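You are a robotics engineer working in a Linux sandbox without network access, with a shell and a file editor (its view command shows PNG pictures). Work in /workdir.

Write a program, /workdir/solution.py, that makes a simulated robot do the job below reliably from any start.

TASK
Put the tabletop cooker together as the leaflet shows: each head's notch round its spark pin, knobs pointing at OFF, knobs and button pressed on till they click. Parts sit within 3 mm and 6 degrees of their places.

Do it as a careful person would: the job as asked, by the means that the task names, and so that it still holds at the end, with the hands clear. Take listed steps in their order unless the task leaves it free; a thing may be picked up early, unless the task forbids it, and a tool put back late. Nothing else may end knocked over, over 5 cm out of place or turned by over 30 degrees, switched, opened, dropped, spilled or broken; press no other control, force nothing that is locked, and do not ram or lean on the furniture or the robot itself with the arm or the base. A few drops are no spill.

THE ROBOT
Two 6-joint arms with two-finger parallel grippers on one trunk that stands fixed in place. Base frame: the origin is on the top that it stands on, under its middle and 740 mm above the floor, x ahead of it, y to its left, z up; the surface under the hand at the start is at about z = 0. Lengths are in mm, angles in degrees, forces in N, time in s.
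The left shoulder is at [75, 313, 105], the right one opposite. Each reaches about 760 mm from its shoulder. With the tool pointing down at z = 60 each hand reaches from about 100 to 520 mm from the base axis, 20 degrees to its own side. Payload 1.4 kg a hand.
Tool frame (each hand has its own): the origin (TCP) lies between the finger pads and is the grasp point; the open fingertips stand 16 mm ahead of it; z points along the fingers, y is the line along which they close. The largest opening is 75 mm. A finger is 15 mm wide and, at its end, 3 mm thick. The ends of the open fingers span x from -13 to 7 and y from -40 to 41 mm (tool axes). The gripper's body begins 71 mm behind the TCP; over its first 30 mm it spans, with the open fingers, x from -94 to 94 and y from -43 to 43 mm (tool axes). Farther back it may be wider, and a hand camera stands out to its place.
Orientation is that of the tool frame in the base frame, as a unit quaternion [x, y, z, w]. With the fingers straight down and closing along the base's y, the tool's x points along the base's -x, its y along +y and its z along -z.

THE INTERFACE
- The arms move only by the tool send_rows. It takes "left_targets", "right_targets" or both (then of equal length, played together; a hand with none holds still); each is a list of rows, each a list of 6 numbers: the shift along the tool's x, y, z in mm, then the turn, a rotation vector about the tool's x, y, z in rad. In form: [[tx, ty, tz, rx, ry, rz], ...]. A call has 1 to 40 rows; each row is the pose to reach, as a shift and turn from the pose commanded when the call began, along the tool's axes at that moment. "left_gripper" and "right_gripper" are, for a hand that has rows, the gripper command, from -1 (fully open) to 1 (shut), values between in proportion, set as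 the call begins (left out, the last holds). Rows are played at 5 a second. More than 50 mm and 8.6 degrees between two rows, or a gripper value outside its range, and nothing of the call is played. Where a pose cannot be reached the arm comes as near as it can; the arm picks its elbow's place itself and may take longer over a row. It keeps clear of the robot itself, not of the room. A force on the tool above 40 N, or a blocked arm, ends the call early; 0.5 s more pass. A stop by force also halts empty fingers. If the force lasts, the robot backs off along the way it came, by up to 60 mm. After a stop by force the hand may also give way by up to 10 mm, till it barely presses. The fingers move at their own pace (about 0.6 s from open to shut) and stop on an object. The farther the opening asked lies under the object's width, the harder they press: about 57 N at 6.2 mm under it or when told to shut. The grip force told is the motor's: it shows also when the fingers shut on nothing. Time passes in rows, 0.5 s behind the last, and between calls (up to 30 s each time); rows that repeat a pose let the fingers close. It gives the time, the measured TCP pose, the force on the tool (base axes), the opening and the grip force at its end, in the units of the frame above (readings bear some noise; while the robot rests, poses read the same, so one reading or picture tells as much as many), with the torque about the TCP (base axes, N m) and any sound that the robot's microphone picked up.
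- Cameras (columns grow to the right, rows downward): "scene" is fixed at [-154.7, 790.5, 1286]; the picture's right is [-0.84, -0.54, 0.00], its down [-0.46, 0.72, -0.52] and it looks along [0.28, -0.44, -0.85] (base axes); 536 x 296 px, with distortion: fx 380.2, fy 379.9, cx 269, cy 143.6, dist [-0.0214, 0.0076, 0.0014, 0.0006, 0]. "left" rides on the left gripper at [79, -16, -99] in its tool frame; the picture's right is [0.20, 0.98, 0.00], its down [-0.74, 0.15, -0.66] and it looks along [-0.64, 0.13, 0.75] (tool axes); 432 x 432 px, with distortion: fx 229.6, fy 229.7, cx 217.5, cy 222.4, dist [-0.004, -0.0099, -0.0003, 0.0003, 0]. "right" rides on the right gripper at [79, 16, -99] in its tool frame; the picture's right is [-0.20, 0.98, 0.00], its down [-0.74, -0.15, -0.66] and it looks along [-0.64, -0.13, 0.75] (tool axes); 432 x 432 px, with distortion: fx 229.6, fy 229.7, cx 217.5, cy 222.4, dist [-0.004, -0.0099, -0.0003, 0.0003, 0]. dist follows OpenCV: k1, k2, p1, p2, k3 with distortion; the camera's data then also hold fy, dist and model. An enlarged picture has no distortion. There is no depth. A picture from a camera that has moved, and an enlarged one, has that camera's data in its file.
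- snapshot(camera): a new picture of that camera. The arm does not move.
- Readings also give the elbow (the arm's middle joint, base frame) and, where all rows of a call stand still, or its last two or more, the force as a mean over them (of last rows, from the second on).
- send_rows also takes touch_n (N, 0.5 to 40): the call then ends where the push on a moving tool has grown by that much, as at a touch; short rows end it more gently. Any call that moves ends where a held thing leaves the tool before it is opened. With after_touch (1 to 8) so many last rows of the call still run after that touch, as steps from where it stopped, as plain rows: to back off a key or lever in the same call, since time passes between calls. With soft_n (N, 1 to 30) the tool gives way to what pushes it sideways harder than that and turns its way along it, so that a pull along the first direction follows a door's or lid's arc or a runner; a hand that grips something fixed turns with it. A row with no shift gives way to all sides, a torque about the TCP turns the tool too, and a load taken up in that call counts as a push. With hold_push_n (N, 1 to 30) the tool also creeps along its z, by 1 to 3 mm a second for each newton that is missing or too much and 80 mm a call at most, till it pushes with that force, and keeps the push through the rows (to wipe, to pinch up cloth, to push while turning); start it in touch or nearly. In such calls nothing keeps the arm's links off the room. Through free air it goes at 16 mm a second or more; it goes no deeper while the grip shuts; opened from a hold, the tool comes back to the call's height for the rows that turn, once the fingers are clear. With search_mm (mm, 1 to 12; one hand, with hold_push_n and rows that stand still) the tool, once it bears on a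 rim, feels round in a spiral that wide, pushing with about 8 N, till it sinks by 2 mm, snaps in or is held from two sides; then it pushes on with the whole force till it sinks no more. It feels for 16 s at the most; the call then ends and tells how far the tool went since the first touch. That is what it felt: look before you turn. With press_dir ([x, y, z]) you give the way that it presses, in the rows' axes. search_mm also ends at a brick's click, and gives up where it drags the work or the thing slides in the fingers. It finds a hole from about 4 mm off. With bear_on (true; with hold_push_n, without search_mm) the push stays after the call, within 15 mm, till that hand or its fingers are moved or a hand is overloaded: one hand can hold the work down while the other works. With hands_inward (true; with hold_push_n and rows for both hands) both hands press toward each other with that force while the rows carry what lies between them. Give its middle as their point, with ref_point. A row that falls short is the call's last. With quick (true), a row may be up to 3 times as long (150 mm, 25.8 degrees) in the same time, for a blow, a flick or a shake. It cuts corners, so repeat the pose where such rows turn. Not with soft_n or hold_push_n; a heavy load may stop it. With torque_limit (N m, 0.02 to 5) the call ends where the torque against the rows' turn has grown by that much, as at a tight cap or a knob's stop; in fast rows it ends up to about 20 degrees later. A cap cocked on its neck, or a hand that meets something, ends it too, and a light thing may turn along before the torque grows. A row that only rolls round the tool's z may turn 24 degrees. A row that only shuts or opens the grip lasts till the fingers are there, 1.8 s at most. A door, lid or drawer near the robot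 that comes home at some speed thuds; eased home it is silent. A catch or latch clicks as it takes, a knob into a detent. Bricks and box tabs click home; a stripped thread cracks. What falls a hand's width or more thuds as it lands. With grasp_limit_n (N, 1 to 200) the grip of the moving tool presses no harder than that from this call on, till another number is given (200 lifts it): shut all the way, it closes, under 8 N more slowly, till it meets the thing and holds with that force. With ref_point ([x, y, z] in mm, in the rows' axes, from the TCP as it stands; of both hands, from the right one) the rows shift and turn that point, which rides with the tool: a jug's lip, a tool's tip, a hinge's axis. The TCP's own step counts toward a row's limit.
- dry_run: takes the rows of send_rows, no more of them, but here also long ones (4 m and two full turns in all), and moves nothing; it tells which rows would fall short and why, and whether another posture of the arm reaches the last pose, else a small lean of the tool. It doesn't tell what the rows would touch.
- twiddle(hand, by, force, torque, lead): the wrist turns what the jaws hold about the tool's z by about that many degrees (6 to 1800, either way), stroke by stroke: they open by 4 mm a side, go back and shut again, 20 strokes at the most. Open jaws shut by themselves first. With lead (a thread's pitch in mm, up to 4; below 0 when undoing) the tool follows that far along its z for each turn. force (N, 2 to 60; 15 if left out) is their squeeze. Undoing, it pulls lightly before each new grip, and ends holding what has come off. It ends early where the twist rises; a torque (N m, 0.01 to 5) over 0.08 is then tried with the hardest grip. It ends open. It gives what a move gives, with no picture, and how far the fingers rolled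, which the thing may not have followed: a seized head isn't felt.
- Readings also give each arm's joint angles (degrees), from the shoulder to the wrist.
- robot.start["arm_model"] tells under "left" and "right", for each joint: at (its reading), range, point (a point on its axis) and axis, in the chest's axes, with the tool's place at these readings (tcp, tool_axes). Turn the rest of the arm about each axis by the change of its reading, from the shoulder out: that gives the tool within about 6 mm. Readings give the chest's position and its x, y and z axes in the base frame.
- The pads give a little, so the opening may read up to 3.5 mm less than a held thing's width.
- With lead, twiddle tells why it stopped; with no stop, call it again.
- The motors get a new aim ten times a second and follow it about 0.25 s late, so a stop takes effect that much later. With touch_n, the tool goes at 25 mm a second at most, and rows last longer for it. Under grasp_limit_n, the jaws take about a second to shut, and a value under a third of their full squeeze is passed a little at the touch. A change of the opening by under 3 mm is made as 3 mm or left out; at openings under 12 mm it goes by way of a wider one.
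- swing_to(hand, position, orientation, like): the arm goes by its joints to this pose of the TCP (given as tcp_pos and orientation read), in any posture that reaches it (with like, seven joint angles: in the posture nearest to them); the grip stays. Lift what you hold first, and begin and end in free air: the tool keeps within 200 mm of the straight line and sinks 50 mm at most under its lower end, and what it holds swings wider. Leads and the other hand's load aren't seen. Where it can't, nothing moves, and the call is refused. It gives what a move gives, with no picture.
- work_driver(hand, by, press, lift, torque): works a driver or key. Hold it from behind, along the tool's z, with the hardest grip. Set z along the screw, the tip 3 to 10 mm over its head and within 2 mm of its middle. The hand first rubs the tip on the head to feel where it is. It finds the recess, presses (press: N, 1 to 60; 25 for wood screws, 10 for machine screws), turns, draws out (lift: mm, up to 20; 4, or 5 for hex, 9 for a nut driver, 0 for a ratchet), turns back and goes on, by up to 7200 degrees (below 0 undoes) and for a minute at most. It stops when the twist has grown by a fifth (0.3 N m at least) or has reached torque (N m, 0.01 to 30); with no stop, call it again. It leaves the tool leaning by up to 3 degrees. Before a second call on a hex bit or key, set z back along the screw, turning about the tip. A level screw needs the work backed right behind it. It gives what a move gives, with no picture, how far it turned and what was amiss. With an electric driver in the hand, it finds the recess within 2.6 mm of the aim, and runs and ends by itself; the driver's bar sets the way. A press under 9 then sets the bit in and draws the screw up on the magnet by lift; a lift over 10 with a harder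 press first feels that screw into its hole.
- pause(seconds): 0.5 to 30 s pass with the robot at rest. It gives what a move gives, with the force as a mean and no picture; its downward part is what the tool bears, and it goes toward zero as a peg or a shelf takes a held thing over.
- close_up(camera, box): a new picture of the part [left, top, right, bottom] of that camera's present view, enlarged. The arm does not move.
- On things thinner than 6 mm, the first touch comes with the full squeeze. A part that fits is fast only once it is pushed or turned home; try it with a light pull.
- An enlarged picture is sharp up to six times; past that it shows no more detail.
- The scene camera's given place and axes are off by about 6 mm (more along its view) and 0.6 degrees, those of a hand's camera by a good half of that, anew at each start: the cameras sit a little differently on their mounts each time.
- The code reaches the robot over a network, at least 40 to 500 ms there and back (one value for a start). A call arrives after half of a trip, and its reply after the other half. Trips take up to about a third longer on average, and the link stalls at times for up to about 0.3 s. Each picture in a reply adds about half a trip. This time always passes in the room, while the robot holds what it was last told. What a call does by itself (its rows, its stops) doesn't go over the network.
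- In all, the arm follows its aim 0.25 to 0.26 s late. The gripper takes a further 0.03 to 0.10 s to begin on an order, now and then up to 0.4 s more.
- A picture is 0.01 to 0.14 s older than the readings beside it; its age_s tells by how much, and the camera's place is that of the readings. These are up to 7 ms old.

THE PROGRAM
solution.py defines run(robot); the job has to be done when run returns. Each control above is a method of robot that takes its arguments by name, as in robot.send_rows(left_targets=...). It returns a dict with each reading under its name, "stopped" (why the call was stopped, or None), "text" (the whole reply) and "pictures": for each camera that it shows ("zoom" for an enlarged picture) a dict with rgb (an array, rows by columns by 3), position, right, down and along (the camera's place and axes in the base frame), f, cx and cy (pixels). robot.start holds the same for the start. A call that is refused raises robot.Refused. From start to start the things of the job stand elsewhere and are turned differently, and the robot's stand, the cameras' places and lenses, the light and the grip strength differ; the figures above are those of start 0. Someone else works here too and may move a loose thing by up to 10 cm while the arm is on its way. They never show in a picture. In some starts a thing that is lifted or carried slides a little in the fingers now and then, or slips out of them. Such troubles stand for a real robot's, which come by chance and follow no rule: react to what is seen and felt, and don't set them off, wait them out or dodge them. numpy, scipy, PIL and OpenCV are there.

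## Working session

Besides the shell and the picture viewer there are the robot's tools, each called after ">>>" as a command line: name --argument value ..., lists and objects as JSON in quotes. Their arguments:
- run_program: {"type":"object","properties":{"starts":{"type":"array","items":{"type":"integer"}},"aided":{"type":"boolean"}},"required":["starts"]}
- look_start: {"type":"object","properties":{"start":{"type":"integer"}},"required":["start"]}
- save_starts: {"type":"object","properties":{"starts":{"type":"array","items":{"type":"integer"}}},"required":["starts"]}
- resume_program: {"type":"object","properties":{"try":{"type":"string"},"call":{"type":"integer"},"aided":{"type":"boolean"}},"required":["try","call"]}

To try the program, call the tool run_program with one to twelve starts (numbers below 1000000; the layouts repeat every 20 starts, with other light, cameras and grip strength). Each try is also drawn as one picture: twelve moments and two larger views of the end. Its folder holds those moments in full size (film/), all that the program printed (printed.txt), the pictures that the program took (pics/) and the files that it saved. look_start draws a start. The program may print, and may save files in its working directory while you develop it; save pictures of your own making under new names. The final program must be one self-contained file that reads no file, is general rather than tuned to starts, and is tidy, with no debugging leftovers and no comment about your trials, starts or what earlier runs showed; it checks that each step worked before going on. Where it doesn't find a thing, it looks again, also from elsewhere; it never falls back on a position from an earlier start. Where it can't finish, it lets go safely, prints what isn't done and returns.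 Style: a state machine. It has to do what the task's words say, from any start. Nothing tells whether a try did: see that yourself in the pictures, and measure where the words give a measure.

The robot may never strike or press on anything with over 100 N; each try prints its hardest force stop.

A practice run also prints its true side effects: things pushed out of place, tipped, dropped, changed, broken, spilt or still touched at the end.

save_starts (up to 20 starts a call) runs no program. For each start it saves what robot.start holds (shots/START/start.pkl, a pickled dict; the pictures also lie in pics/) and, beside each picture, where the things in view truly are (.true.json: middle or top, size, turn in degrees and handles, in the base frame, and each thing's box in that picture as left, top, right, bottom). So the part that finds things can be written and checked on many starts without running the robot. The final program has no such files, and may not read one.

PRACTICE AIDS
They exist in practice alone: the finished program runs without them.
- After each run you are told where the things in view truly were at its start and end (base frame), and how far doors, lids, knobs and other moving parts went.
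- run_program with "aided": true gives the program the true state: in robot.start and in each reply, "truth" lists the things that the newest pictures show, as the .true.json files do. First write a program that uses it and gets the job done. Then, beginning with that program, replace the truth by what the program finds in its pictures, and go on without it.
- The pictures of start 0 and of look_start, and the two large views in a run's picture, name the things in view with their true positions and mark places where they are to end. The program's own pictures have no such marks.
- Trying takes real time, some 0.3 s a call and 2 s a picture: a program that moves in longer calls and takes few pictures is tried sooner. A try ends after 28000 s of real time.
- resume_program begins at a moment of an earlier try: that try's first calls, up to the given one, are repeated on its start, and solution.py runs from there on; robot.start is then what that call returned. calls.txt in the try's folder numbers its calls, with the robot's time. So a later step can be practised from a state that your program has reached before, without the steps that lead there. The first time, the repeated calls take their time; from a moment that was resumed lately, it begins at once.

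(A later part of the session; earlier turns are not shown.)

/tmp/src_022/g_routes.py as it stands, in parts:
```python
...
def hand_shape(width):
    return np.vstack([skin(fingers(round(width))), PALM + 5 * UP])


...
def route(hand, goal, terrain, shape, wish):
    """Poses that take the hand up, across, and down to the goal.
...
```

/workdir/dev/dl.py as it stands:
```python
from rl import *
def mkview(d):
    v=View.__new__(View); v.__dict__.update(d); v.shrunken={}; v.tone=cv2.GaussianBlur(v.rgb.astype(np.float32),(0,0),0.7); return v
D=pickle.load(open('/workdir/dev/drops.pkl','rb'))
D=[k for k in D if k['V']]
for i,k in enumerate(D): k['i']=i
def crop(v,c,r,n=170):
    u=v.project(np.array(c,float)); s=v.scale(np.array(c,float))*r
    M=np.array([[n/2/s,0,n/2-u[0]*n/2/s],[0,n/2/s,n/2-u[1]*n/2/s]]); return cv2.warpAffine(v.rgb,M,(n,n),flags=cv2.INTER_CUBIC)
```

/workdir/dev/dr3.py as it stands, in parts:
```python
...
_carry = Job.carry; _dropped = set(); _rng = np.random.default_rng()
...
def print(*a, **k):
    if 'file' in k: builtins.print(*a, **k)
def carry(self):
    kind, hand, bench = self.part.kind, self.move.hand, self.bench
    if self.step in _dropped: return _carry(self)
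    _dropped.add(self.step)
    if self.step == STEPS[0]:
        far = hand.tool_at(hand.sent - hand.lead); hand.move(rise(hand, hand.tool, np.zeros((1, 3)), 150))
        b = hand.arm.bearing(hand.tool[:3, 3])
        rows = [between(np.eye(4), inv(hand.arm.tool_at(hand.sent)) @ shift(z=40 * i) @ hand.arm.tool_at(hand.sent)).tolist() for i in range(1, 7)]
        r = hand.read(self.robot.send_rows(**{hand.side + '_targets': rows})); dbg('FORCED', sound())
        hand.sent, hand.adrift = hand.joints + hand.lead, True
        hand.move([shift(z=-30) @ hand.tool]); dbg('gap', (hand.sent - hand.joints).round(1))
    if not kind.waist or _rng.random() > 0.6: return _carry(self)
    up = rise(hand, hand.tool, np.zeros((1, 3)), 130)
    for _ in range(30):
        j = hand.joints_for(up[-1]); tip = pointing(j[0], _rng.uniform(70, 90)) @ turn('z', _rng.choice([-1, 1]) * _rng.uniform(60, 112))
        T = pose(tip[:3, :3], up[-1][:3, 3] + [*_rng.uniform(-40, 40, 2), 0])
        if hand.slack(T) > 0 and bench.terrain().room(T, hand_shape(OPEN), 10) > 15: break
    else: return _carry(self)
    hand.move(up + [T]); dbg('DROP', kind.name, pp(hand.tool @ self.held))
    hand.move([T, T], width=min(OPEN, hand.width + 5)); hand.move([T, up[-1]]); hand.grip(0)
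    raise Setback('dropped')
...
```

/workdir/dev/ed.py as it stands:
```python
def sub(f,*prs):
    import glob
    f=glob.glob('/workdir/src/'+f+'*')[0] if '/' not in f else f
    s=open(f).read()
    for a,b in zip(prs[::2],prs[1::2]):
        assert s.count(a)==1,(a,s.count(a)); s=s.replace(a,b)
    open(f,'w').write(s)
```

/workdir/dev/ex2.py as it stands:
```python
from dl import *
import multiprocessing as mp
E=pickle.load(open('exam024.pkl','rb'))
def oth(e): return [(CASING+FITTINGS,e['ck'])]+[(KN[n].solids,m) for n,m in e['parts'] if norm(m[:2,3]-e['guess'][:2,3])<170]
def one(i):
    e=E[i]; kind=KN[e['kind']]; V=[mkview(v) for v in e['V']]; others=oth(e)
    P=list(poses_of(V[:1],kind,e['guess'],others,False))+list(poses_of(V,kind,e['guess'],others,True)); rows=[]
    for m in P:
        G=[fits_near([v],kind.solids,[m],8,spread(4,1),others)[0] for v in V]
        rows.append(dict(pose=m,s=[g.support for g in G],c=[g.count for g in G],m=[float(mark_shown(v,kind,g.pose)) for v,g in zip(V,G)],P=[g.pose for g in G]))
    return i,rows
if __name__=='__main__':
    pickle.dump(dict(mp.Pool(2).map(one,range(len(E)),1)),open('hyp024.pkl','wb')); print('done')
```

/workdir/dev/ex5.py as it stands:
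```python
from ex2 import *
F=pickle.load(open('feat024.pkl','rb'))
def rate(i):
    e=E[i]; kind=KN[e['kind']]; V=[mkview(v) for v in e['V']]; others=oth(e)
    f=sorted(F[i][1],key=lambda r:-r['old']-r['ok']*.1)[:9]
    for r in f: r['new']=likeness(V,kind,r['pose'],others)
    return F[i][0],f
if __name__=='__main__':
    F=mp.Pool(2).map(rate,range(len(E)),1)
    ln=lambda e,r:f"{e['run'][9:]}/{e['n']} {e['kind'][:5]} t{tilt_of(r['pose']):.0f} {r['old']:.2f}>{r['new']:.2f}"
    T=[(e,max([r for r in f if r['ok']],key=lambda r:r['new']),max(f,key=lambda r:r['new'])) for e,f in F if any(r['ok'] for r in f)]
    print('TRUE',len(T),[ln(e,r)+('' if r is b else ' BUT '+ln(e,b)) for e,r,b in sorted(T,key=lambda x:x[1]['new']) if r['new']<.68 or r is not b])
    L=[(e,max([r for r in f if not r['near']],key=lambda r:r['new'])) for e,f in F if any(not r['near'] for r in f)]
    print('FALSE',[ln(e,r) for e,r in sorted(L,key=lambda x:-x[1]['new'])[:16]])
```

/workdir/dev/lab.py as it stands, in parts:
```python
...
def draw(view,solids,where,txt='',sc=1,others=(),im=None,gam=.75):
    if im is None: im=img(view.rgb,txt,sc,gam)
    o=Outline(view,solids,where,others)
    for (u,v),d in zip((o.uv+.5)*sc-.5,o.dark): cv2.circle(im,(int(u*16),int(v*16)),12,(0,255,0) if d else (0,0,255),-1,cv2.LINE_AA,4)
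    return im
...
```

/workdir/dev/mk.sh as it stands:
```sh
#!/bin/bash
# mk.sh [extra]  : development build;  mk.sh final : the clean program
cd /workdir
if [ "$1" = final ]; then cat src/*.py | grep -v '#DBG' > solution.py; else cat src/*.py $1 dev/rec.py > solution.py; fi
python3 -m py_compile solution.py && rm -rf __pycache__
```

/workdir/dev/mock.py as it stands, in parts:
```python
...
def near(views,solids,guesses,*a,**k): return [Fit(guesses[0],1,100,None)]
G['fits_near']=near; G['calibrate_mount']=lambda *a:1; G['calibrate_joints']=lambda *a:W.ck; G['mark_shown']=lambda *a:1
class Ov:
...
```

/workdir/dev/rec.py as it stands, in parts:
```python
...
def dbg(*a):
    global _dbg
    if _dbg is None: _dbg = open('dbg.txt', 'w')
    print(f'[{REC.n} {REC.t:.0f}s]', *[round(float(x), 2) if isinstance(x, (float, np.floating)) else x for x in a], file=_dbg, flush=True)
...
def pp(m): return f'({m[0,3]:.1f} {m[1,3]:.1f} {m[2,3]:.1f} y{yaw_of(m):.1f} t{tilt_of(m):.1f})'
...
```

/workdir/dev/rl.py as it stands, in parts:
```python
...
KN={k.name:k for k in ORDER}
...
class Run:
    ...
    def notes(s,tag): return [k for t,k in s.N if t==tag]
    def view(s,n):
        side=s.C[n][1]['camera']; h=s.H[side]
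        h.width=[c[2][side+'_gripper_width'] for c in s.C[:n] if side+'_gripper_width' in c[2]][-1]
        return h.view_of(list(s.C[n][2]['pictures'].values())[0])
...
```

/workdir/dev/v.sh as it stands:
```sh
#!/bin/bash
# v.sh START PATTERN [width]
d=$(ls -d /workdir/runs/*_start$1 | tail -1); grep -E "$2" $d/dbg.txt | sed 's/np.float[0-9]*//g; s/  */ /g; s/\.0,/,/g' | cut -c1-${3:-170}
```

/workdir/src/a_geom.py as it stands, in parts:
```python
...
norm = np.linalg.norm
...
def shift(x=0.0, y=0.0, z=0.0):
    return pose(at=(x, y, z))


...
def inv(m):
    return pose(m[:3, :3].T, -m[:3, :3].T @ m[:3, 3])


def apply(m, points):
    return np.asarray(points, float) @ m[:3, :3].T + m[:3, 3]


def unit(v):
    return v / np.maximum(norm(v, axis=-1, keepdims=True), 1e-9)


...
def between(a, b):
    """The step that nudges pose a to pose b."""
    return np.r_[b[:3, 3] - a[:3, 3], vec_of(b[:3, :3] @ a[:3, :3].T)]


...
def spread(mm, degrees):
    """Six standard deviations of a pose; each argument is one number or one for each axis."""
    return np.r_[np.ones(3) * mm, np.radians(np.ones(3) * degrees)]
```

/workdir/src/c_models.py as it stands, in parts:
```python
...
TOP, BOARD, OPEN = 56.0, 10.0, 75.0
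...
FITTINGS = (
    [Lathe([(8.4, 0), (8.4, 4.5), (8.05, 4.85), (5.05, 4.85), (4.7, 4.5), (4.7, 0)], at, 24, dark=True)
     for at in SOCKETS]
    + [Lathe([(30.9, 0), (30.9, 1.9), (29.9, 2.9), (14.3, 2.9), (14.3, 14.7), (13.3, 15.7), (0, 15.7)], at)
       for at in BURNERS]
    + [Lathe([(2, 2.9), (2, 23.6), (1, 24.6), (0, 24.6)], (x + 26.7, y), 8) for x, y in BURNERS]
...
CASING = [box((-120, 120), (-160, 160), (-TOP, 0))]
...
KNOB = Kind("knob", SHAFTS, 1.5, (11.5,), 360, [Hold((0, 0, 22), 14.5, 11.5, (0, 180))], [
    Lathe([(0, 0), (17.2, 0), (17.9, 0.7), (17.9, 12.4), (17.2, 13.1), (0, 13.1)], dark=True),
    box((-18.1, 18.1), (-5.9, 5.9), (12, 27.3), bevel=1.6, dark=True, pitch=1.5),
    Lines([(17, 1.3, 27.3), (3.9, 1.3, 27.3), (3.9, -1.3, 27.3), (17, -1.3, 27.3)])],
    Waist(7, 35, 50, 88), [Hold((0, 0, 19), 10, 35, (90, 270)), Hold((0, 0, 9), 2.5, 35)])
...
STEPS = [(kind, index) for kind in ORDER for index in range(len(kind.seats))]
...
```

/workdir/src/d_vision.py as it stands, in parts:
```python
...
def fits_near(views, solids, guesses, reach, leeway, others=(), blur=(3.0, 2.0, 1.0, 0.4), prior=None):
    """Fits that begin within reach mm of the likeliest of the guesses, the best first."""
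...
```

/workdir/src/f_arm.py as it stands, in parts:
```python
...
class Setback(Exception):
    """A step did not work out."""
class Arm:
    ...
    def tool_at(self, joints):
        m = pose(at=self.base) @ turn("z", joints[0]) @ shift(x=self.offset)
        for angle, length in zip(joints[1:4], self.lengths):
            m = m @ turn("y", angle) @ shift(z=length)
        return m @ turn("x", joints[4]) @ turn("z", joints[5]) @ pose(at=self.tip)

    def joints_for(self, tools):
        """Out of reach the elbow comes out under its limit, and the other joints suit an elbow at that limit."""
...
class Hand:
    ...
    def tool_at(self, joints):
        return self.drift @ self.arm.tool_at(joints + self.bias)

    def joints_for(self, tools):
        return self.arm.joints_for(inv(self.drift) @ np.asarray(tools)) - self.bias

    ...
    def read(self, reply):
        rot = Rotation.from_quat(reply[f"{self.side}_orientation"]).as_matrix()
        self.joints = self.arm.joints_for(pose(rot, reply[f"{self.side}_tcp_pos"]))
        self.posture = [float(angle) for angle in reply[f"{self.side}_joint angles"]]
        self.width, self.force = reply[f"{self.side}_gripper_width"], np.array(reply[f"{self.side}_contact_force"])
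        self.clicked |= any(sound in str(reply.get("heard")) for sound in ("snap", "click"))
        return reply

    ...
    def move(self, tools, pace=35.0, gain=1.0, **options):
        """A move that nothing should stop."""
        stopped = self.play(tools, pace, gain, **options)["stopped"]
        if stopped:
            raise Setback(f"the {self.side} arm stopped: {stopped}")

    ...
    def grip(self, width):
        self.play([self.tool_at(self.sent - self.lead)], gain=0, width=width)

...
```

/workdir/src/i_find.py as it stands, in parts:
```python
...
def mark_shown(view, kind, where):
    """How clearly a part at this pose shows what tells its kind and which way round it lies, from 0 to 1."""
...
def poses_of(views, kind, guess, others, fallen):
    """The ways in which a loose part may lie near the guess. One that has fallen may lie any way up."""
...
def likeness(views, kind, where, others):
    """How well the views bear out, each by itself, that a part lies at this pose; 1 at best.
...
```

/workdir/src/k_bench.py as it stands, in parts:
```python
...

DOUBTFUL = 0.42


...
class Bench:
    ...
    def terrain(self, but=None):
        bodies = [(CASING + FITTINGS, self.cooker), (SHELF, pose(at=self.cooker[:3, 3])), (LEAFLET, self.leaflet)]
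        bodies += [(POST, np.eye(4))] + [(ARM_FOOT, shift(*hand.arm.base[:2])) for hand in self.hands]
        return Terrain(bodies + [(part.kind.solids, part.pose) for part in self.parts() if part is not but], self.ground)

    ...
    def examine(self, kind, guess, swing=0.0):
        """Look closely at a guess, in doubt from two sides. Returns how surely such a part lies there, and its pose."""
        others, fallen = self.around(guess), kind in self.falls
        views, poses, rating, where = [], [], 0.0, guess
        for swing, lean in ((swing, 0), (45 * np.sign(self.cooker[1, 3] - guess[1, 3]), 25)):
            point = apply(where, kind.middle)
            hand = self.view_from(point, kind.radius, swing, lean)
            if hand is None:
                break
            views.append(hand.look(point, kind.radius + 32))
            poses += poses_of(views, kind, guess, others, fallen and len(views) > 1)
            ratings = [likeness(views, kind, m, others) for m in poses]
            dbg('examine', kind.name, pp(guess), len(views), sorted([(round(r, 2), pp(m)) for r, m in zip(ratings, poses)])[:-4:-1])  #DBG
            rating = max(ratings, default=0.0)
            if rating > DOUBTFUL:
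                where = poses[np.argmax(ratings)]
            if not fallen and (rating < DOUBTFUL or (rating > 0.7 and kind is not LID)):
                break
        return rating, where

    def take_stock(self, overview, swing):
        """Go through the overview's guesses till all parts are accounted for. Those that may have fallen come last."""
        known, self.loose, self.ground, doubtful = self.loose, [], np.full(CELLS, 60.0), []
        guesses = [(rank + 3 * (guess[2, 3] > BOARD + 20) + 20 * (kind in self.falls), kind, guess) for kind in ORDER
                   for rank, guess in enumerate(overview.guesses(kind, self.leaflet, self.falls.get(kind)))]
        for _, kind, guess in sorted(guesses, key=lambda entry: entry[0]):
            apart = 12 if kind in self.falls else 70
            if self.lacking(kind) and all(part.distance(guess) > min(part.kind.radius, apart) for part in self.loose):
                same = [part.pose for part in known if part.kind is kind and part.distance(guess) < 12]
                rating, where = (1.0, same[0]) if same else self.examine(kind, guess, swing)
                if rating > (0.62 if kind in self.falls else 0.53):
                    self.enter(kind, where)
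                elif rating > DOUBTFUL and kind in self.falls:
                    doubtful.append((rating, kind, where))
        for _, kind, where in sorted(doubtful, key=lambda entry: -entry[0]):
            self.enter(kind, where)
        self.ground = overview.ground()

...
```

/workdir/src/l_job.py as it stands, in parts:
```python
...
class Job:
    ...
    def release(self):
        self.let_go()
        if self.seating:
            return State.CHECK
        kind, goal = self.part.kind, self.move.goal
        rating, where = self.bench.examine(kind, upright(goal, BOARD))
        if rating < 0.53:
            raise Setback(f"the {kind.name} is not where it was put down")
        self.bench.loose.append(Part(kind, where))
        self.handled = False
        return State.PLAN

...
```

View /workdir/dev/m.png

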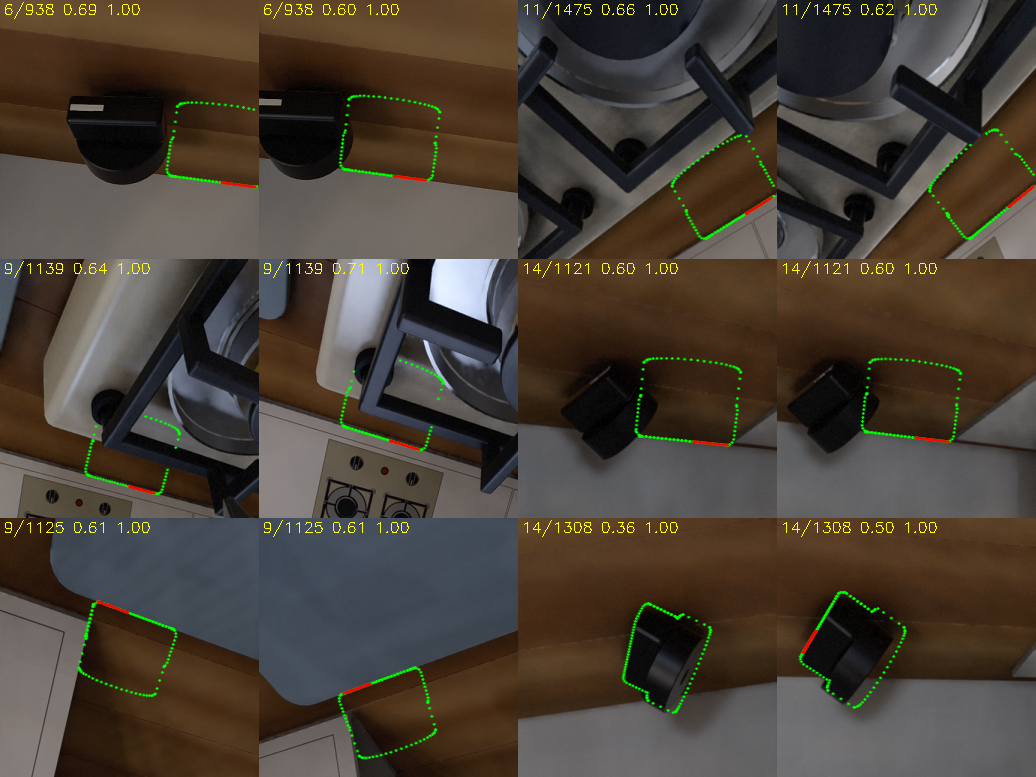

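```bash
cd /workdir/dev; python3 - <<'EOF'
from ed import sub
sub('i_',"""across[..., None]).max(2)
        shown = found.count / len(whole.uv) * np.mean(~whole.dark | (inner < 0.7 * outer))
""","""across[..., None])
        black = (inner.max(1) < 0.8 * outer.max(1)) & (inner[:, 0] < 1.6 * inner[:, 2] + 5)
        shown = found.count / len(whole.uv) * np.mean(black | ~whole.dark)
""",
"""if a dark part is no darker than
    what lies round it, and if""","""if a black part is not black
    there, and if""")
EOF
./py ex5.py
cat > ex7.py <<'EOF'
"""likeness of the parts of the first survey in old runs"""
from rl import *
import re, multiprocessing as mp
def one(d):
    R=Run(os.path.basename(d)); lo=R.notes('loose')[0]['parts']; o=[]
    for l in open(d+'/dbg.txt'):
        if '== PLAN' in l: break
        m=re.match(r'\[(\d+) \d+s\] examine (.*?) \((\S+) (\S+) (\S+) y',l)
        if not m: continue
        g=np.array([float(m[3]),float(m[4])]); kind=KN[m[2]]
        for i,(a,w) in enumerate(lo):
            if a==m[2] and norm(w[:2,3]-g)<25:
                others=[(CASING+FITTINGS,R.ck)]+[(KN[b].solids,x) for b,x in lo[:i] if norm(x[:2,3]-g)<170]; v=R.view(int(m[1]))
                f=fits_near([v],kind.solids,[w],8,spread(4,1),others)[0]
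                o.append((round(float(likeness([v],kind,w,others)),2),round(float(f.support*(1+mark_shown(v,kind,f.pose))/2),2),a,os.path.basename(d),int(m[1])))
    return o
O=sum(mp.Pool(2,maxtasksperchild=1).map(one,sorted(glob.glob('/workdir/runs/019*')+glob.glob('/workdir/runs/02[02]*')),1),[])
print(len(O)); print(sorted(O)[:16]); print([o for o in O if o[1]-o[0]>.05])
EOF
./py ex7.py
```

```text
TRUE 65 ['9/1675 lid t7 0.46>0.05 BUT 9/1675 lid t11 0.47>0.18', '9/1802 lid t4 0.49>0.10 BUT 9/1802 lid t14 0.47>0.22', '9/1868 lid t6 0.51>0.21 BUT 9/1868 lid t14 0.47>0.22', '14/1121 knob t123 0.26>0.24 BUT 14/1121 knob t52 0.41>0.35', '9/1602 pan s t1 0.59>0.25', '9/1598 pan s t1 0.68>0.39', '9/2025 pan s t1 0.69>0.41', '14/1308 knob t126 0.56>0.53', '3/517 burne t34 0.55>0.54', '9/1667 pan s t0 0.67>0.56', '0/1122 spark t179 0.63>0.60', '3/599 burne t33 0.61>0.61', '9/1282 knob t1 0.96>0.61', '14/536 flame t91 0.64>0.62', '14/568 flame t1 0.64>0.64', '3/880 burne t34 0.65>0.65', '9/1446 knob t1 0.93>0.66', '0/496 flame t90 0.68>0.66', '9/1113 knob t1 0.94>0.66', '0/349 flame t1 0.67>0.67', '9/1788 knob t1 0.94>0.67', '9/1015 knob t0 0.93>0.68']
FALSE ['0/459 flame t178 0.75>0.72', '11/853 knob t34 0.59>0.55', '0/1122 spark t37 0.51>0.50', '3/624 burne t52 0.65>0.50', '3/269 burne t89 0.64>0.47', '3/867 burne t53 0.51>0.47', '9/1476 knob t114 0.60>0.45', '9/1031 knob t77 0.49>0.43', '3/863 burne t179 0.56>0.43', '14/1339 knob t116 0.58>0.43', '9/1687 knob t98 0.55>0.42', '3/603 burne t180 0.55>0.41', '9/1894 knob t47 0.47>0.41', '11/1080 knob t29 0.41>0.40', '11/1146 knob t30 0.55>0.40', '3/264 burne t178 0.52>0.40']
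466
[(0.54, 0.54, 'flame ring', '020_start67', 95), (0.54, 0.54, 'flame ring', '022_start113', 92), (0.54, 0.55, 'lid', '019_start45', 103), (0.55, 0.55, 'knob', '022_start106', 84), (0.57, 0.57, 'flame ring', '020_start56', 79), (0.58, 0.58, 'burner head', '022_start108', 97), (0.58, 0.58, 'flame ring', '020_start63', 79), (0.58, 0.58, 'flame ring', '022_start108', 79), (0.6, 0.6, 'flame ring', '022_start109', 92), (0.62, 0.62, 'flame ring', '022_start102', 79), (0.62, 0.62, 'flame ring', '022_start107', 79), (0.63, 0.63, 'flame ring', '019_start43', 79), (0.63, 0.63, 'flame ring', '019_start53', 92), (0.63, 0.63, 'flame ring', '020_start71', 90), (0.63, 0.63, 'flame ring', '020_start72', 74), (0.64, 0.64, 'flame ring', '019_start52', 74)]
[]
```

```bash
cd /workdir/dev; python3 - <<'EOF'
from ed import sub
sub('k_',"DOUBTFUL = 0.42\n","FAINT, DOUBTFUL, SURE, PLAIN = 0.4, 0.45, 0.56, 0.7  # grades of likeness\n",
"            if rating > DOUBTFUL:\n                where","            if rating > FAINT:\n                where",
"(rating < DOUBTFUL or (rating > 0.7 and","(rating < FAINT or (rating > PLAIN and",
"if rating > (0.62 if kind in self.falls else 0.53):","if rating > SURE:",
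"elif rating > DOUBTFUL and kind in self.falls:","elif rating > DOUBTFUL:")
sub('l_',"if rating < 0.53:","if rating < DOUBTFUL:")
s=open('dr3.py').read()
a=s.index("    if self.step == STEPS[0]"); b=s.index("    up = rise")
s=s[:a]+'''    if _rng.random() > (0.7 if kind.waist else 0.3): return _carry(self)
    if not kind.waist or _rng.random() < (0.85 if kind is KNOB else 0.55):
        load = apply(self.held, kind.skin)
        way = route(hand, shift(z=kind.hover) @ self.move.goal @ inv(self.held), bench.terrain(), np.vstack([hand_shape(hand.width), load]), 12 + norm(load, axis=1).max() / 7)
        J = hand.joints_for([hand.tool] + way); T = [hand.tool_at(j) for a, b in zip(J, J[1:]) for j in np.linspace(a, b, 2 + int(norm(between(hand.tool_at(a), hand.tool_at(b))[:3]) / 30))[1:]]
        k = int(_rng.uniform(0.15, 0.85) * len(T)) + 1
        hand.move(T[:k]); dbg('DROP path', kind.name, pp(hand.tool @ self.held))
        hand.move((T + T[-1:] * 2)[k:k + 2], width=min(OPEN, hand.width + 10)); hand.grip(0)
        raise Setback('dropped')
'''+s[b:]
open('dr3.py','w').write(s)
EOF
./py mock.py 6 8; ./mk.sh dev/dr3.py
```

```text
Traceback (most recent call last):
  File "/workdir/dev/mock.py", line 57, in <module>
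    W.job=Job(Bot(d)); W.job.run()
                       ~~~~~~~~~^^
  File "/workdir/solution.py", line 1478, in run
    dbg('cooker', pp(found.pose), found.support, found.count)  #DBG
        ^^^^^^^^^^^^^^^^^^^^^^^^^^^^^^^^^^^
  File "/workdir/solution.py", line 1542, in survey
    if not parts or (bench.lacking(kind) and self.setbacks[self.step] < 3):
    ^^^^^^^^^^^^^^^^^^^^^^^^^^^^^^^^^^^^^
  File "/workdir/solution.py", line 1386, in take_stock
    kind, others = part.kind, self.around(part.pose)
    
  File "/workdir/solution.py", line 1368, in examine
    self.enter(kind, where)
       ~~~~~~~^^^^^^^^^^^^^
  File "/workdir/solution.py", line 1086, in likeness
  File "/workdir/solution.py", line 378, in __init__
    keep = view.shows(view.project(apply(where, points)))
           ^^^^^^^^^^
AttributeError: type object 'V' has no attribute 'shows'
```

```bash
cd /workdir/dev; sed -i "s/G\['mark_shown'\]=lambda \*a:1/G['mark_shown']=G['likeness']=lambda *a:1/" mock.py; ./py mock.py 6 8; ./mk.sh dev/dr3.py; grep -c "DROP path" ../solution.py
```

```text
6 (18, 18) ok 13 max ('knob', np.float64(7.7)) slack 2.2 [] 9s
7 (18, 12) ok 14 max ('knob', np.float64(10.7)) slack 2.0 [] 9s
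1
```

>>> run_program --starts '[1,3,9,11,14,17]' --aided true

```text
start 1: the program ran to its end; ended at 1585 s after 1082 calls; force stops 0; side effects: none; picture: runs/025_start1/film.png
truly, at the start (base frame, mm): tabletop cooker middle [344.0, 76.0, 41.0], turned -92.0 degrees; drip ring middle [311.0, 485.0, 16.0], turned 101.0 degrees; burner head middle [413.0, 312.0, 20.0], turned -115.0 degrees; flame ring middle [313.0, 329.0, 17.0], turned 77.0 degrees; burner lid middle [208.0, 295.0, 14.0], turned 27.0 degrees; pan support middle [483.0, 528.0, 28.0], turned 93.0 degrees; drip ring middle [283.0, -338.0, 16.0], turned -27.0 degrees; burner head middle [413.0, -152.0, 20.0], turned -65.0 degrees; flame ring middle [324.0, -153.0, 17.0], turned 57.0 degrees; burner lid middle [216.0, -163.0, 16.0], turned 124.0 degrees; pan support middle [466.0, -363.0, 28.0], turned 159.0 degrees; cooker knob middle [484.0, 332.0, 24.0], turned -100.0 degrees; cooker knob middle [493.0, -152.0, 24.0], turned -90.0 degrees; spark button middle [304.0, 387.0, 19.0], turned 24.0 degrees; drying board middle [373.0, -235.0, 5.0], turned -90.0 degrees; drying board middle [373.0, 395.0, 5.0], turned -90.0 degrees
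truly, at the end (base frame, mm): tabletop cooker middle [344.0, 75.0, 41.0], turned -92.0 degrees; drip ring middle [375.0, 152.0, 62.0], turned 42.0 degrees; burner head middle [375.0, 152.0, 70.0], turned -92.0 degrees; flame ring middle [376.0, 152.0, 81.0], turned 31.0 degrees; burner lid middle [375.0, 152.0, 88.0], turned -15.0 degrees; pan support middle [376.0, 152.0, 79.0], turned 88.0 degrees; drip ring middle [369.0, -4.0, 62.0], turned 13.0 degrees; burner head middle [369.0, -4.0, 70.0], turned -93.0 degrees; flame ring middle [370.0, -3.0, 81.0], turned 85.0 degrees; burner lid middle [370.0, -3.0, 88.0], turned 137.0 degrees; pan support middle [369.0, -4.0, 79.0], turned 178.0 degrees; cooker knob middle [257.0, 157.0, 72.0], turned -93.0 degrees; cooker knob middle [251.0, 1.0, 72.0], turned -92.0 degrees; spark button middle [254.0, 79.0, 67.0], turned -38.0 degrees; drying board middle [373.0, -235.0, 5.0], turned -90.0 degrees; drying board middle [373.0, 395.0, 5.0], turned -90.0 degrees

start 3: the program ran to its end; ended at 1753 s after 924 calls; force stops 0; side effects: none; picture: runs/025_start3/film.png
truly, at the start (base frame, mm): tabletop cooker middle [370.0, 75.0, 41.0], turned -93.0 degrees; drip ring middle [254.0, 482.0, 16.0], turned -72.0 degrees; burner head middle [400.0, 358.0, 20.0], turned 91.0 degrees; flame ring middle [331.0, 327.0, 17.0], turned -90.0 degrees; burner lid middle [206.0, 311.0, 14.0], turned -129.0 degrees; pan support middle [423.0, 481.0, 33.0], turned 162.0 degrees; drip ring middle [280.0, -329.0, 16.0], turned -139.0 degrees; burner head middle [413.0, -152.0, 20.0], turned -65.0 degrees; flame ring middle [333.0, -152.0, 17.0], turned -90.0 degrees; pan support middle [462.0, -367.0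, 28.0], turned -85.0 degrees; cooker knob middle [491.0, 355.0, 24.0], turned 170.0 degrees; cooker knob middle [496.0, -187.0, 24.0], turned -90.0 degrees; spark button middle [267.0, 383.0, 19.0], turned -116.0 degrees; drying board middle [373.0, -235.0, 5.0], turned -90.0 degrees; drying board middle [371.0, 410.0, 5.0], turned -90.0 degrees; cooker leaflet middle [643.0, 80.0, 133.0], turned -90.0 degrees
truly, at the end (base frame, mm): tabletop cooker middle [370.0, 75.0, 41.0], turned -93.0 degrees; drip ring middle [403.0, 151.0, 62.0], turned -141.0 degrees; burner head middle [403.0, 151.0, 70.0], turned -94.0 degrees; flame ring middle [403.0, 151.0, 81.0], turned 134.0 degrees; burner lid middle [206.0, 311.0, 14.0], turned -129.0 degrees; pan support middle [423.0, 481.0, 33.0], turned 162.0 degrees; drip ring middle [393.0, -5.0, 62.0], turned -86.0 degrees; burner head middle [394.0, -5.0, 70.0], turned -93.0 degrees; flame ring middle [393.0, -5.0, 81.0], turned -78.0 degrees; burner lid middle [172.0, 90.0, 6.0], turned 148.0 degrees; pan support middle [462.0, -367.0, 28.0], turned -85.0 degrees; cooker knob middle [491.0, 355.0, 24.0], turned 170.0 degrees; cooker knob middle [496.0, -187.0, 24.0], turned -90.0 degrees; drying board middle [373.0, -235.0, 5.0], turned -90.0 degrees; drying board middle [371.0, 410.0, 5.0], turned -90.0 degrees; cooker leaflet middle [643.0, 80.0, 133.0], turned -90.0 degrees

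start 9: the program ran to its end; ended at 3399 s after 1762 calls; force stops 0; side effects: none; picture: runs/025_start9/film.png
truly, at the start (base frame, mm): tabletop cooker middle [358.0, 130.0, 41.0], turned -90.0 degrees; drip ring middle [225.0, 554.0, 14.0], turned 35.0 degrees; burner head middle [413.0, 362.0, 20.0], turned -115.0 degrees; flame ring middle [278.0, 330.0, 17.0], turned -83.0 degrees; burner lid middle [253.0, 417.0, 16.0], turned -172.0 degrees; pan support middle [508.0, 532.0, 28.0], turned 19.0 degrees; drip ring middle [237.0, -263.0, 16.0], turned -50.0 degrees; burner head middle [365.0, -116.0, 20.0], turned 109.0 degrees; flame ring middle [354.0, -269.0, 17.0], turned -64.0 degrees; pan support middle [489.0, -223.0, 28.0], turned -94.0 degrees; cooker knob middle [524.0, 402.0, 24.0], turned -89.0 degrees; cooker knob middle [444.0, -93.0, 24.0], turned -88.0 degrees; spark button middle [360.0, 452.0, 19.0], turned -12.0 degrees; drying board middle [373.0, 445.0, 5.0], turned -90.0 degrees; drying board middle [327.0, -181.0, 5.0], turned -88.0 degrees; napkin middle [154.0, 839.0, 17.0], its own corners [[125.0, 813.0, 1.0], [70.0, 874.0, 10.0], [194.0, 982.0, 1.0], [226.0, 742.0, 4.0]], 32% lying open
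truly, at the end (base frame, mm): tabletop cooker middle [358.0, 130.0, 41.0], turned -90.0 degrees; drip ring middle [386.0, 208.0, 62.0], turned -60.0 degrees; burner head middle [386.0, 208.0, 70.0], turned -90.0 degrees; flame ring middle [386.0, 208.0, 81.0], turned -159.0 degrees; burner lid middle [386.0, 208.0, 88.0], turned 142.0 degrees; pan support middle [386.0, 208.0, 79.0], turned 0.0 degrees; drip ring middle [386.0, 52.0, 62.0], turned 59.0 degrees; burner head middle [386.0, 52.0, 70.0], turned -90.0 degrees; flame ring middle [386.0, 53.0, 81.0], turned -35.0 degrees; burner lid middle [386.0, 52.0, 88.0], turned -54.0 degrees; pan support middle [386.0, 52.0, 79.0], turned 0.0 degrees; cooker knob middle [268.0, 208.0, 72.0], turned -90.0 degrees; cooker knob middle [268.0, 52.0, 72.0], turned -89.0 degrees; drying board middle [328.0, -179.0, 5.0], turned -87.0 degrees; drying board middle [373.0, 445.0, 5.0], turned -90.0 degrees; cooker leaflet middle [643.0, 130.0, 133.0], turned -90.0 degrees

start 11: the program ran to its end; ended at 2118 s after 1427 calls; force stops 0; side effects: none; picture: runs/025_start11/film.png
truly, at the start (base frame, mm): tabletop cooker middle [358.0, 80.0, 41.0], turned -90.0 degrees; drip ring middle [224.0, 523.0, 13.0], turned -129.0 degrees; burner head middle [413.0, 312.0, 20.0], turned -115.0 degrees; flame ring middle [322.0, 285.0, 17.0], turned -118.0 degrees; burner lid middle [229.0, 338.0, 16.0], turned 103.0 degrees; pan support middle [472.0, 440.0, 33.0], turned 86.0 degrees; drip ring middle [213.0, -337.0, 15.0], turned 163.0 degrees; burner head middle [382.0, -169.0, 20.0], turned 41.0 degrees; burner lid middle [334.0, -254.0, 16.0], turned 89.0 degrees; pan support middle [460.0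, -305.0, 33.0], turned 163.0 degrees; cooker knob middle [511.0, 320.0, 24.0], turned -157.0 degrees; cooker knob middle [487.0, -170.0, 24.0], turned -94.0 degrees; spark button middle [367.0, 466.0, 19.0], turned -27.0 degrees; drying board middle [362.0, -245.0, 5.0], turned -94.0 degrees; drying board middle [373.0, 395.0, 5.0], turned -90.0 degrees; cooker leaflet middle [645.0, 103.0, 133.0], turned -90.0 degrees
truly, at the end (base frame, mm): tabletop cooker middle [358.0, 80.0, 41.0], turned -90.0 degrees; drip ring middle [387.0, 158.0, 62.0], turned 142.0 degrees; burner head middle [386.0, 158.0, 70.0], turned -90.0 degrees; flame ring middle [387.0, 157.0, 81.0], turned 167.0 degrees; burner lid middle [387.0, 157.0, 88.0], turned 43.0 degrees; pan support middle [387.0, 158.0, 79.0], turned 90.0 degrees; drip ring middle [386.0, 2.0, 62.0], turned -91.0 degrees; burner head middle [386.0, 2.0, 70.0], turned -89.0 degrees; flame ring middle [386.0, 3.0, 81.0], turned -3.0 degrees; burner lid middle [387.0, 2.0, 88.0], turned 17.0 degrees; pan support middle [386.0, 2.0, 79.0], turned -180.0 degrees; cooker knob middle [268.0, 158.0, 72.0], turned -90.0 degrees; cooker knob middle [268.0, 2.0, 72.0], turned -90.0 degrees; spark button middle [268.0, 80.0, 67.0], turned -99.0 degrees; drying board middle [362.0, -245.0, 5.0], turned -94.0 degrees; drying board middle [373.0, 395.0, 5.0], turned -90.0 degrees

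start 14: the program ran to its end; ended at 2591 s after 1289 calls; force stops 0; side effects: none; picture: runs/025_start14/film.png
truly, at the start (base frame, mm): tabletop cooker middle [374.0, 78.0, 41.0], turned -90.0 degrees; drip ring middle [240.0, 526.0, 14.0], turned 102.0 degrees; burner head middle [413.0, 312.0, 20.0], turned -115.0 degrees; flame ring middle [306.0, 424.0, 17.0], turned -179.0 degrees; burner lid middle [219.0, 369.0, 16.0], turned -143.0 degrees; pan support middle [472.0, 440.0, 33.0], turned -91.0 degrees; drip ring middle [204.0, -326.0, 14.0], turned 41.0 degrees; burner head middle [371.0, -127.0, 20.0], turned 179.0 degrees; flame ring middle [222.0, -139.0, 17.0], turned 75.0 degrees; burner lid middle [340.0, -260.0, 16.0], turned -127.0 degrees; pan support middle [455.0, -314.0, 28.0], turned -176.0 degrees; cooker knob middle [590.0, 331.0, 14.0], turned -3.0 degrees; cooker knob middle [497.0, -193.0, 24.0], turned 164.0 degrees; spark button middle [339.0, 358.0, 19.0], turned -101.0 degrees; drying board middle [373.0, -235.0, 5.0], turned -90.0 degrees; drying board middle [373.0, 395.0, 5.0], turned -90.0 degrees
truly, at the end (base frame, mm): tabletop cooker middle [374.0, 78.0, 41.0], turned -90.0 degrees; drip ring middle [402.0, 156.0, 62.0], turned 14.0 degrees; burner head middle [413.0, 312.0, 20.0], turned -115.0 degrees; flame ring middle [306.0, 424.0, 17.0], turned -179.0 degrees; burner lid middle [219.0, 369.0, 16.0], turned -143.0 degrees; pan support middle [472.0, 440.0, 33.0], turned -92.0 degrees; drip ring middle [402.0, 0.0, 62.0], turned 178.0 degrees; burner head middle [218.0, -32.0, 29.0], turned 155.0 degrees; flame ring middle [222.0, -139.0, 17.0], turned 75.0 degrees; burner lid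 middle [340.0, -259.0, 16.0], turned -129.0 degrees; pan support middle [455.0, -314.0, 28.0], turned -176.0 degrees; cooker knob middle [590.0, 331.0, 14.0], turned -3.0 degrees; cooker knob middle [497.0, -193.0, 24.0], turned 164.0 degrees; drying board middle [373.0, -235.0, 5.0], turned -90.0 degrees; drying board middle [373.0, 395.0, 5.0], turned -90.0 degrees; cooker leaflet middle [643.0, 80.0, 133.0], turned -90.0 degrees

start 17: the program ran to its end; ended at 2006 s after 1140 calls; force stops 0; side effects: none; picture: runs/025_start17/film.png
truly, at the start (base frame, mm): tabletop cooker middle [351.0, 85.0, 41.0], turned -87.0 degrees; drip ring middle [253.0, 488.0, 16.0], turned -67.0 degrees; burner head middle [424.0, 334.0, 20.0], turned 91.0 degrees; flame ring middle [329.0, 323.0, 17.0], turned -91.0 degrees; burner lid middle [249.0, 324.0, 16.0], turned -91.0 degrees; pan support middle [453.0, 478.0, 33.0], turned -10.0 degrees; drip ring middle [227.0, -315.0, 16.0], turned -12.0 degrees; burner head middle [401.0, -181.0, 20.0], turned -70.0 degrees; flame ring middle [362.0, -333.0, 17.0], turned 23.0 degrees; burner lid middle [241.0, -168.0, 16.0], turned -95.0 degrees; pan support middle [509.0, -349.0, 28.0], turned 29.0 degrees; cooker knob middle [489.0, 321.0, 24.0], turned -91.0 degrees; cooker knob middle [480.0, -188.0, 24.0], turned -95.0 degrees; spark button middle [250.0, 375.0, 19.0], turned 90.0 degrees; drying board middle [354.0, -261.0, 5.0], turned -95.0 degrees; drying board middle [370.0, 405.0, 5.0], turned -91.0 degrees
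truly, at the end (base frame, mm): tabletop cooker middle [351.0, 85.0, 41.0], turned -87.0 degrees; drip ring middle [374.0, 165.0, 62.0], turned -138.0 degrees; burner head middle [374.0, 164.0, 70.0], turned -87.0 degrees; flame ring middle [375.0, 164.0, 81.0], turned -117.0 degrees; burner lid middle [249.0, 324.0, 16.0], turned -91.0 degrees; pan support middle [453.0, 478.0, 33.0], turned -10.0 degrees; drip ring middle [384.0, 8.0, 62.0], turned 36.0 degrees; burner head middle [384.0, 9.0, 70.0], turned -87.0 degrees; flame ring middle [385.0, 9.0, 81.0], turned 122.0 degrees; burner lid middle [329.0, -254.0, 16.0], turned 54.0 degrees; pan support middle [515.0, -346.0, 28.0], turned 26.0 degrees; cooker knob middle [489.0, 321.0, 24.0], turned -91.0 degrees; cooker knob middle [513.0, -168.0, 24.0], turned -104.0 degrees; spark button middle [250.0, 375.0, 19.0], turned 90.0 degrees; drying board middle [366.0, -247.0, 5.0], turned -99.0 degrees; drying board middle [370.0, 405.0, 5.0], turned -91.0 degrees
```

```bash
cd /workdir; cat > dev/d.sh <<'EOF'
#!/bin/bash
for s in "$@"; do echo "#### $s"; /workdir/dev/v.sh $s "DROP|FOUND|SETBACK" 140 | awk '!/FOUND/ || $0 !~ / -?0\.[0-3][0-9]* \(/' | sed -E 's/ [0-9]+s\]/]/; s/([0-9])\.[0-9]([ )])/\1\2/g; s/ y-?[0-9]+//; s/SETBACK/SB/'; done
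EOF
chmod +x dev/d.sh; dev/d.sh 3 17 14; dev/d.sh 9 | tail -22; dev/d.sh 1 11 | grep -v -E "dropped|DROP"
```

```text
#### 3
[150] DROP path drip ring (300 449 118 t1)
[152] SB dropped
[198] FOUND drip ring 0.87 (301 451 26 t13) true ([302, 451, 29.0], 14)
[243] DROP path burner head (411 -151 82 t1)
[245] SB dropped
[291] FOUND burner head 0.83 (411 -152 18 t0) true ([410, -152, 20.0], 0)
[409] DROP path flame ring (375 262 109 t0)
[411] SB dropped
[458] FOUND flame ring 0.64 (379 260 5 t0) true ([377, 261, 7.0], 0)
[509] DROP lid (300 -161 118 t81)
[512] SB dropped
[559] FOUND lid 0.64 (112 -406 7 t178) true ([116, -411, 6.0], 180)
[582] SB the fingers missed the lid
[629] FOUND lid 0.64 (101 -416 8 t178) true ([107, -419, 6.0], 180)
[656] SB the fingers missed the lid
[702] FOUND lid 0.64 (102 -415 9 t175) true ([108, -419, 6.0], 180)
[740] FOUND lid 0 (177 79 -3 t1) true ([172, 90, 6.0], 180)
[740] SB the lid is not where it was put down
[787] FOUND lid 0.61 (175 88 9 t177) true ([172, 90, 6.0], 180)
[806] SB no clear way for the left hand
[864] SB no clear way for the left hand
[922] SB no clear way for the left hand
#### 17
[120] DROP path drip ring (351 -224 146 t1)
[122] SB dropped
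[167] FOUND drip ring 0.91 (351 -225 21 t10) true ([348, -224, 26.0], 11)
[286] DROP path burner head (419 332 65 t2)
[288] SB dropped
[336] FOUND burner head 0.78 (418 332 19 t0) true ([419, 333, 20.0], 0)
[396] DROP flame ring (378 -375 129 t80)
[399] SB dropped
[452] FOUND flame ring 0.75 (471 -196 28 t89) true ([467, -197, 33.0], 90)
[510] FOUND flame ring 0.85 (425 -233 13 t0) true ([423, -232, 17.0], 0)
[549] DROP path flame ring (326 319 90 t0)
[551] SB dropped
[596] FOUND flame ring 0.63 (325 319 16 t0) true ([328, 321, 17.0], 0)
[645] DROP path lid (328 -79 141 t0)
[647] SB dropped
[744] SB a lid is not in view
[790] FOUND lid 0.64 (328 -109 6 t178) true ([325, -107, 6.0], 180)
[813] SB the lid is no longer where it was
[859] FOUND lid 0 (329 -108 7 t177) true ([325, -107, 6.0], 180)
[895] FOUND lid 0.66 (279 -299 14 t178) true ([278, -296, 16.0], 180)
[913] SB the fingers missed the lid
[959] FOUND lid 0.66 (272 -265 13 t179) true ([272, -262, 16.0], 180)
[988] SB the fingers missed the lid
[1035] FOUND lid 0.66 (290 -267 13 t178) true ([289, -264, 16.0], 180)
[1063] SB the fingers missed the lid
[1110] FOUND lid 0.66 (299 -249 14 t179) true ([296, -247, 16.0], 180)
[1138] SB the fingers missed the lid
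#### 14
[153] DROP path drip ring (363 410 119 t4)
[155] SB dropped
[203] FOUND drip ring 0.77 (357 409 33 t5) true ([358, 409, 35.0], 6)
[253] DROP burner head (405 -128 130 t90)
[256] SB dropped
[306] FOUND burner head 0 (363 -120 17 t178) true ([363, -121, 20.0], 180)
[328] SB the right arm stopped: stopped in row 2 (right hand): the held thing left the tool; the commanded pose is now the measure
[377] FOUND burner head 0.57 (347 -118 17 t178) true ([347, -118, 20.0], 180)
[410] SB the burner head is not where it was put down
[475] FOUND burner head 0.54 (218 -30 27 t89) true ([218, -32, 29.0], 90)
[483] FOUND burner head 0.59 (218 -30 27 t88) true ([218, -32, 29.0], 90)
[663] SB no clear way for the left hand
[730] FOUND burner head 0.55 (218 -31 28 t88) true ([218, -32, 29.0], 90)
[739] FOUND burner head 0.64 (450 226 85 t124) true ([413, 312, 20.0], 0)
[752] SB the burner head is no longer where it was
[801] FOUND burner head 0 (576 324 19 t0) true ([413, 312, 20.0], 0)
[815] FOUND burner head 0.42 (398 158 58 t177) true ([413, 312, 20.0], 0)
[820] FOUND burner head 0.52 (219 -31 29 t89) true ([218, -32, 29.0], 90)
[829] FOUND burner head 0.55 (464 193 94 t50) true ([413, 312, 20.0], 0)
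[1028] SB the fingers missed the burner head
[1081] FOUND burner head 0.54 (460 185 109 t55) true ([413, 312, 20.0], 0)
[1102] FOUND burner head 0.57 (478 -79 101 t52) true ([218, -32, 29.0], 90)
[1287] SB the fingers missed the burner head
[762] SB dropped
[805] FOUND burner head 0.83 (411 360 19 t1) true ([412, 360, 20.0], 0)
[935] DROP path flame ring (274 328 47 t2)
[937] SB dropped
[980] FOUND flame ring 0.71 (274 330 14 t0) true ([276, 330, 17.0], 0)
[1037] DROP path lid (327 -66 106 t4)
[1039] SB dropped
[1086] FOUND lid 0.55 (344 -50 9 t31) true ([343, -49, 13.0], 31)
[1163] FOUND lid 0.85 (337 384 15 t1) true ([339, 383, 16.0], 0)
[1204] DROP path lid (248 416 71 t1)
[1206] SB dropped
[1249] FOUND lid 0.85 (247 421 14 t1) true ([249, 421, 16.0], 0)
[1342] DROP path pan support (509 533 96 t2)
[1344] SB dropped
[1387] FOUND pan support 0.84 (537 525 27 t5) true ([537, 523, 28.0], 5)
[1441] DROP path knob (444 -92 118 t0)
[1443] SB dropped
[1489] FOUND knob 0.59 (519 -78 13 t129) true ([519, -79, 13.0], 126)
[1534] FOUND knob 0.82 (267 -249 21 t0) true ([266, -249, 24.0], 0)
[1628] DROP path spark button (356 450 109 t1)
[1630] SB dropped
[1673] FOUND spark button 0 (355 446 19 t2) true ([357, 445, 19.0], 0)
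#### 1
[229] FOUND burner head 0.82 (408 -151 16 t0) true ([407, -151, 20.0], 0)
[337] FOUND burner head 0 (471 260 18 t16) true ([470, 261, 18.0], 16)
[472] FOUND flame ring 0.63 (451 259 20 t90) true ([448, 259, 22.0], 90)
[509] FOUND flame ring 0.66 (147 143 7 t0) true ([144, 142, 7.0], 0)
[632] FOUND lid 0.87 (276 303 13 t1) true ([274, 304, 16.0], 0)
[729] FOUND pan support 0.85 (470 -271 30 t0) true ([471, -271, 33.0], 0)
[860] FOUND knob 0.75 (580 -352 14 t84) true ([580, -351, 18.0], 84)
[954] FOUND knob 0.83 (299 -268 20 t1) true ([299, -268, 24.0], 0)
#### 11
[159] SB the drip ring is no longer where it was
[360] FOUND burner head 0.47 (446 255 32 t114) true ([442, 256, 35.0], 113)
[364] FOUND burner head 0.59 (442 215 79 t123) true ([442, 256, 35.0], 113)
[386] SB the burner head is no longer where it was
[449] FOUND burner head 0.46 (445 255 34 t113) true ([442, 256, 35.0], 113)
[454] FOUND burner head 0.43 (461 -62 108 t135) true ([386, 2, 70.0], 0)
[500] FOUND burner head 0.72 (172 143 10 t0) true ([168, 143, 10.0], 0)
[650] FOUND lid 0.84 (378 -158 13 t0) true ([378, -158, 16.0], 0)
[820] FOUND pan support 0.82 (555 453 25 t4) true ([550, 453, 28.0], 5)
[971] FOUND knob 0.57 (405 366 22 t84) true ([403, 366, 28.0], 84)
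[1118] FOUND knob 0.87 (370 358 21 t0) true ([369, 357, 24.0], 0)
[1251] FOUND knob 0.73 (170 155 14 t0) true ([167, 154, 14.0], 0)
[1344] FOUND spark button 0.83 (390 405 16 t4) true ([389, 405, 19.0], 0)
```

```bash
cd /workdir/dev; ./py ex1.py 025 | tail -1; cat > ex8.py <<'EOF'
from dl import *
import multiprocessing as mp
E=pickle.load(open('exam025.pkl','rb'))
def oth(e): return [(CASING+FITTINGS,e['ck'])]+[(KN[n].solids,m) for n,m in e['parts'] if norm(m[:2,3]-e['guess'][:2,3])<170]
def one(a):
    r,n=a.split('/'); e=[e for e in E if e['run'][9:]==r and e['n']==int(n)][0]; kind=KN[e['kind']]; V=[mkview(v) for v in e['V']]; others=oth(e)
    m=max(poses_of(V,kind,e['guess'],others,True),key=lambda m:likeness(V,kind,m,others)); ims=[]
    print(a,'angle',np.degrees(np.arccos(unit(V[0].camera[:3,3]-m[:3,3])@unit(V[1].camera[:3,3]-m[:3,3]))).round())
    for v in V:
        f=fits_near([v],kind.solids,[m],8,spread(4,1),others)[0]; ims.append(draw(v,kind.solids,f.pose,f'{a} {f.support:.2f} {mark_shown(v,kind,f.pose):.2f}',.6,others))
    return ims
out(sum(mp.Pool(2).map(one,sys.argv[1:]),[]),4)
EOF
./py ex8.py 14/475 14/739 14/1102 11/360 11/364 14/829; cd ..;  dev/v.sh 14 "^\[3(1[0-9]|2[0-8]) .*(plan|pre|at |width)|^\[66[0-3] .*plan" 260; dev/v.sh 3 "plan lid" 260; tail -3 runs/025_start9/dbg.txt
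```

```text
Counter({('burner head', True): 20, ('lid', True): 16, ('knob', True): 9, ('flame ring', True): 7, ('burner head', False): 4, ('pan support', True): 3, ('drip ring', True): 3, ('spark button', True): 2})
14/739 angle 14.0
11/360 angle 21.0
11/364 angle 17.0
14/475 angle 28.0
14/1102 angle 12.0
14/829 angle 27.0
[317 630s] plan burner head 0 (363.3 -120.4 27.3 y135.1 t178.3) right cost inf 66.19 hold (0, 0, (13.95136013274605)) lean 145 cant 0 goal (167.9 -19.4 29.9 y140.8 t95.2) [[8, 17, 107, 51, -34, 96], [70, -20, 140, 11, 4, 2]]
[322 643s] pre [-1.3 -0.1 -0. 0.1 2.7 0.7] 0.59 145
[326 648s] at [-0.3 1. 1. -0. 0.1 -0.1] [2. 0.6 0.1]
[327 650s] width 57.0 56.8
[661 1162s] plan burner head 0 (214.4 -39.8 27.6 y-96.3 t88.5) left cost inf 57.73 hold (0, 0, 9) lean 65 cant 5 goal (172.0 46.0 14.4 y-150.0 t30.0) [[-61, -1, 151, -27, -7, -104], [-70, -16, 129, 34, -11, -15]]
[497 884s] plan lid 0 (259.5 -164.1 6.9 y-0.3 t0.3) left cost 4.39 4.39 hold (0, 0, 9.5) lean 15 cant 0 goal (398.6 -4.0 80.9 y26.8 t0.0) [[-68, 50, 41, 71, 2, 4], [-43, 35, 50, 78, 2, 2]]
[575 1028s] plan lid 0 (112.1 -406.1 13.0 y-32.9 t178.5) right cost inf 51.57 hold (0, 0, (3.2204503731974583)) lean 141 cant 0 goal (278.0 -185.4 35.1 y-119.1 t86.5) [[-35, 20, 114, 84, 12, -19], [48, -34, 144, 30, 37, 39]]
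[647 1172s] plan lid 0 (101.2 -416.3 14.6 y-47.2 t178.2) right cost inf 50.09 hold (0, 0, (3.3396753907270558)) lean 137 cant 0 goal (167.9 44.4 25.2 y15.5 t87.3) [[-62, 32, 101, 92, 2, -5], [73, -7, 130, 9, -1, 3]]
[720 1323s] plan lid 0 (102.9 -415.6 15.7 y-50.5 t175.1) right cost inf 52.09 hold (0, 0, (4.663240200617709)) lean 144 cant 5 goal (167.7 44.5 26.3 y12.3 t93.2) [[-60, 26, 105, 89, 4, -2], [73, -7, 132, 5, -1, 3]]
[804 1523s] plan lid 0 (175.3 89.0 15.4 y75.8 t177.4) left cost inf 44.77 hold (0, 0, (3.680404217814937)) lean 139 cant 0 goal (254.8 -228.9 35.0 y22.7 t85.3) [[-88, 34, 91, 86, -23, 27], [-74, 32, 82, 11, -11, -11]]
[863 1630s] plan lid 0 (175.3 89.0 15.4 y75.8 t177.4) left cost inf 44.77 hold (0, 0, (3.680404217814937)) lean 139 cant 0 goal (254.8 -228.9 35.0 y22.7 t85.3) [[-88, 34, 91, 86, -23, 27], [-74, 32, 82, 11, -11, -11]]
[921 1733s] plan lid 0 (175.3 89.0 15.4 y75.8 t177.4) left cost inf 44.77 hold (0, 0, (3.680404217814937)) lean 139 cant 0 goal (254.8 -228.9 35.0 y22.7 t85.3) [[-88, 34, 91, 86, -23, 27], [-74, 32, 82, 11, -11, -11]]
[1760 3394s] == PLAN
[1760 3394s] == FINISH
[1762 3399s] cpu 1586.17
```

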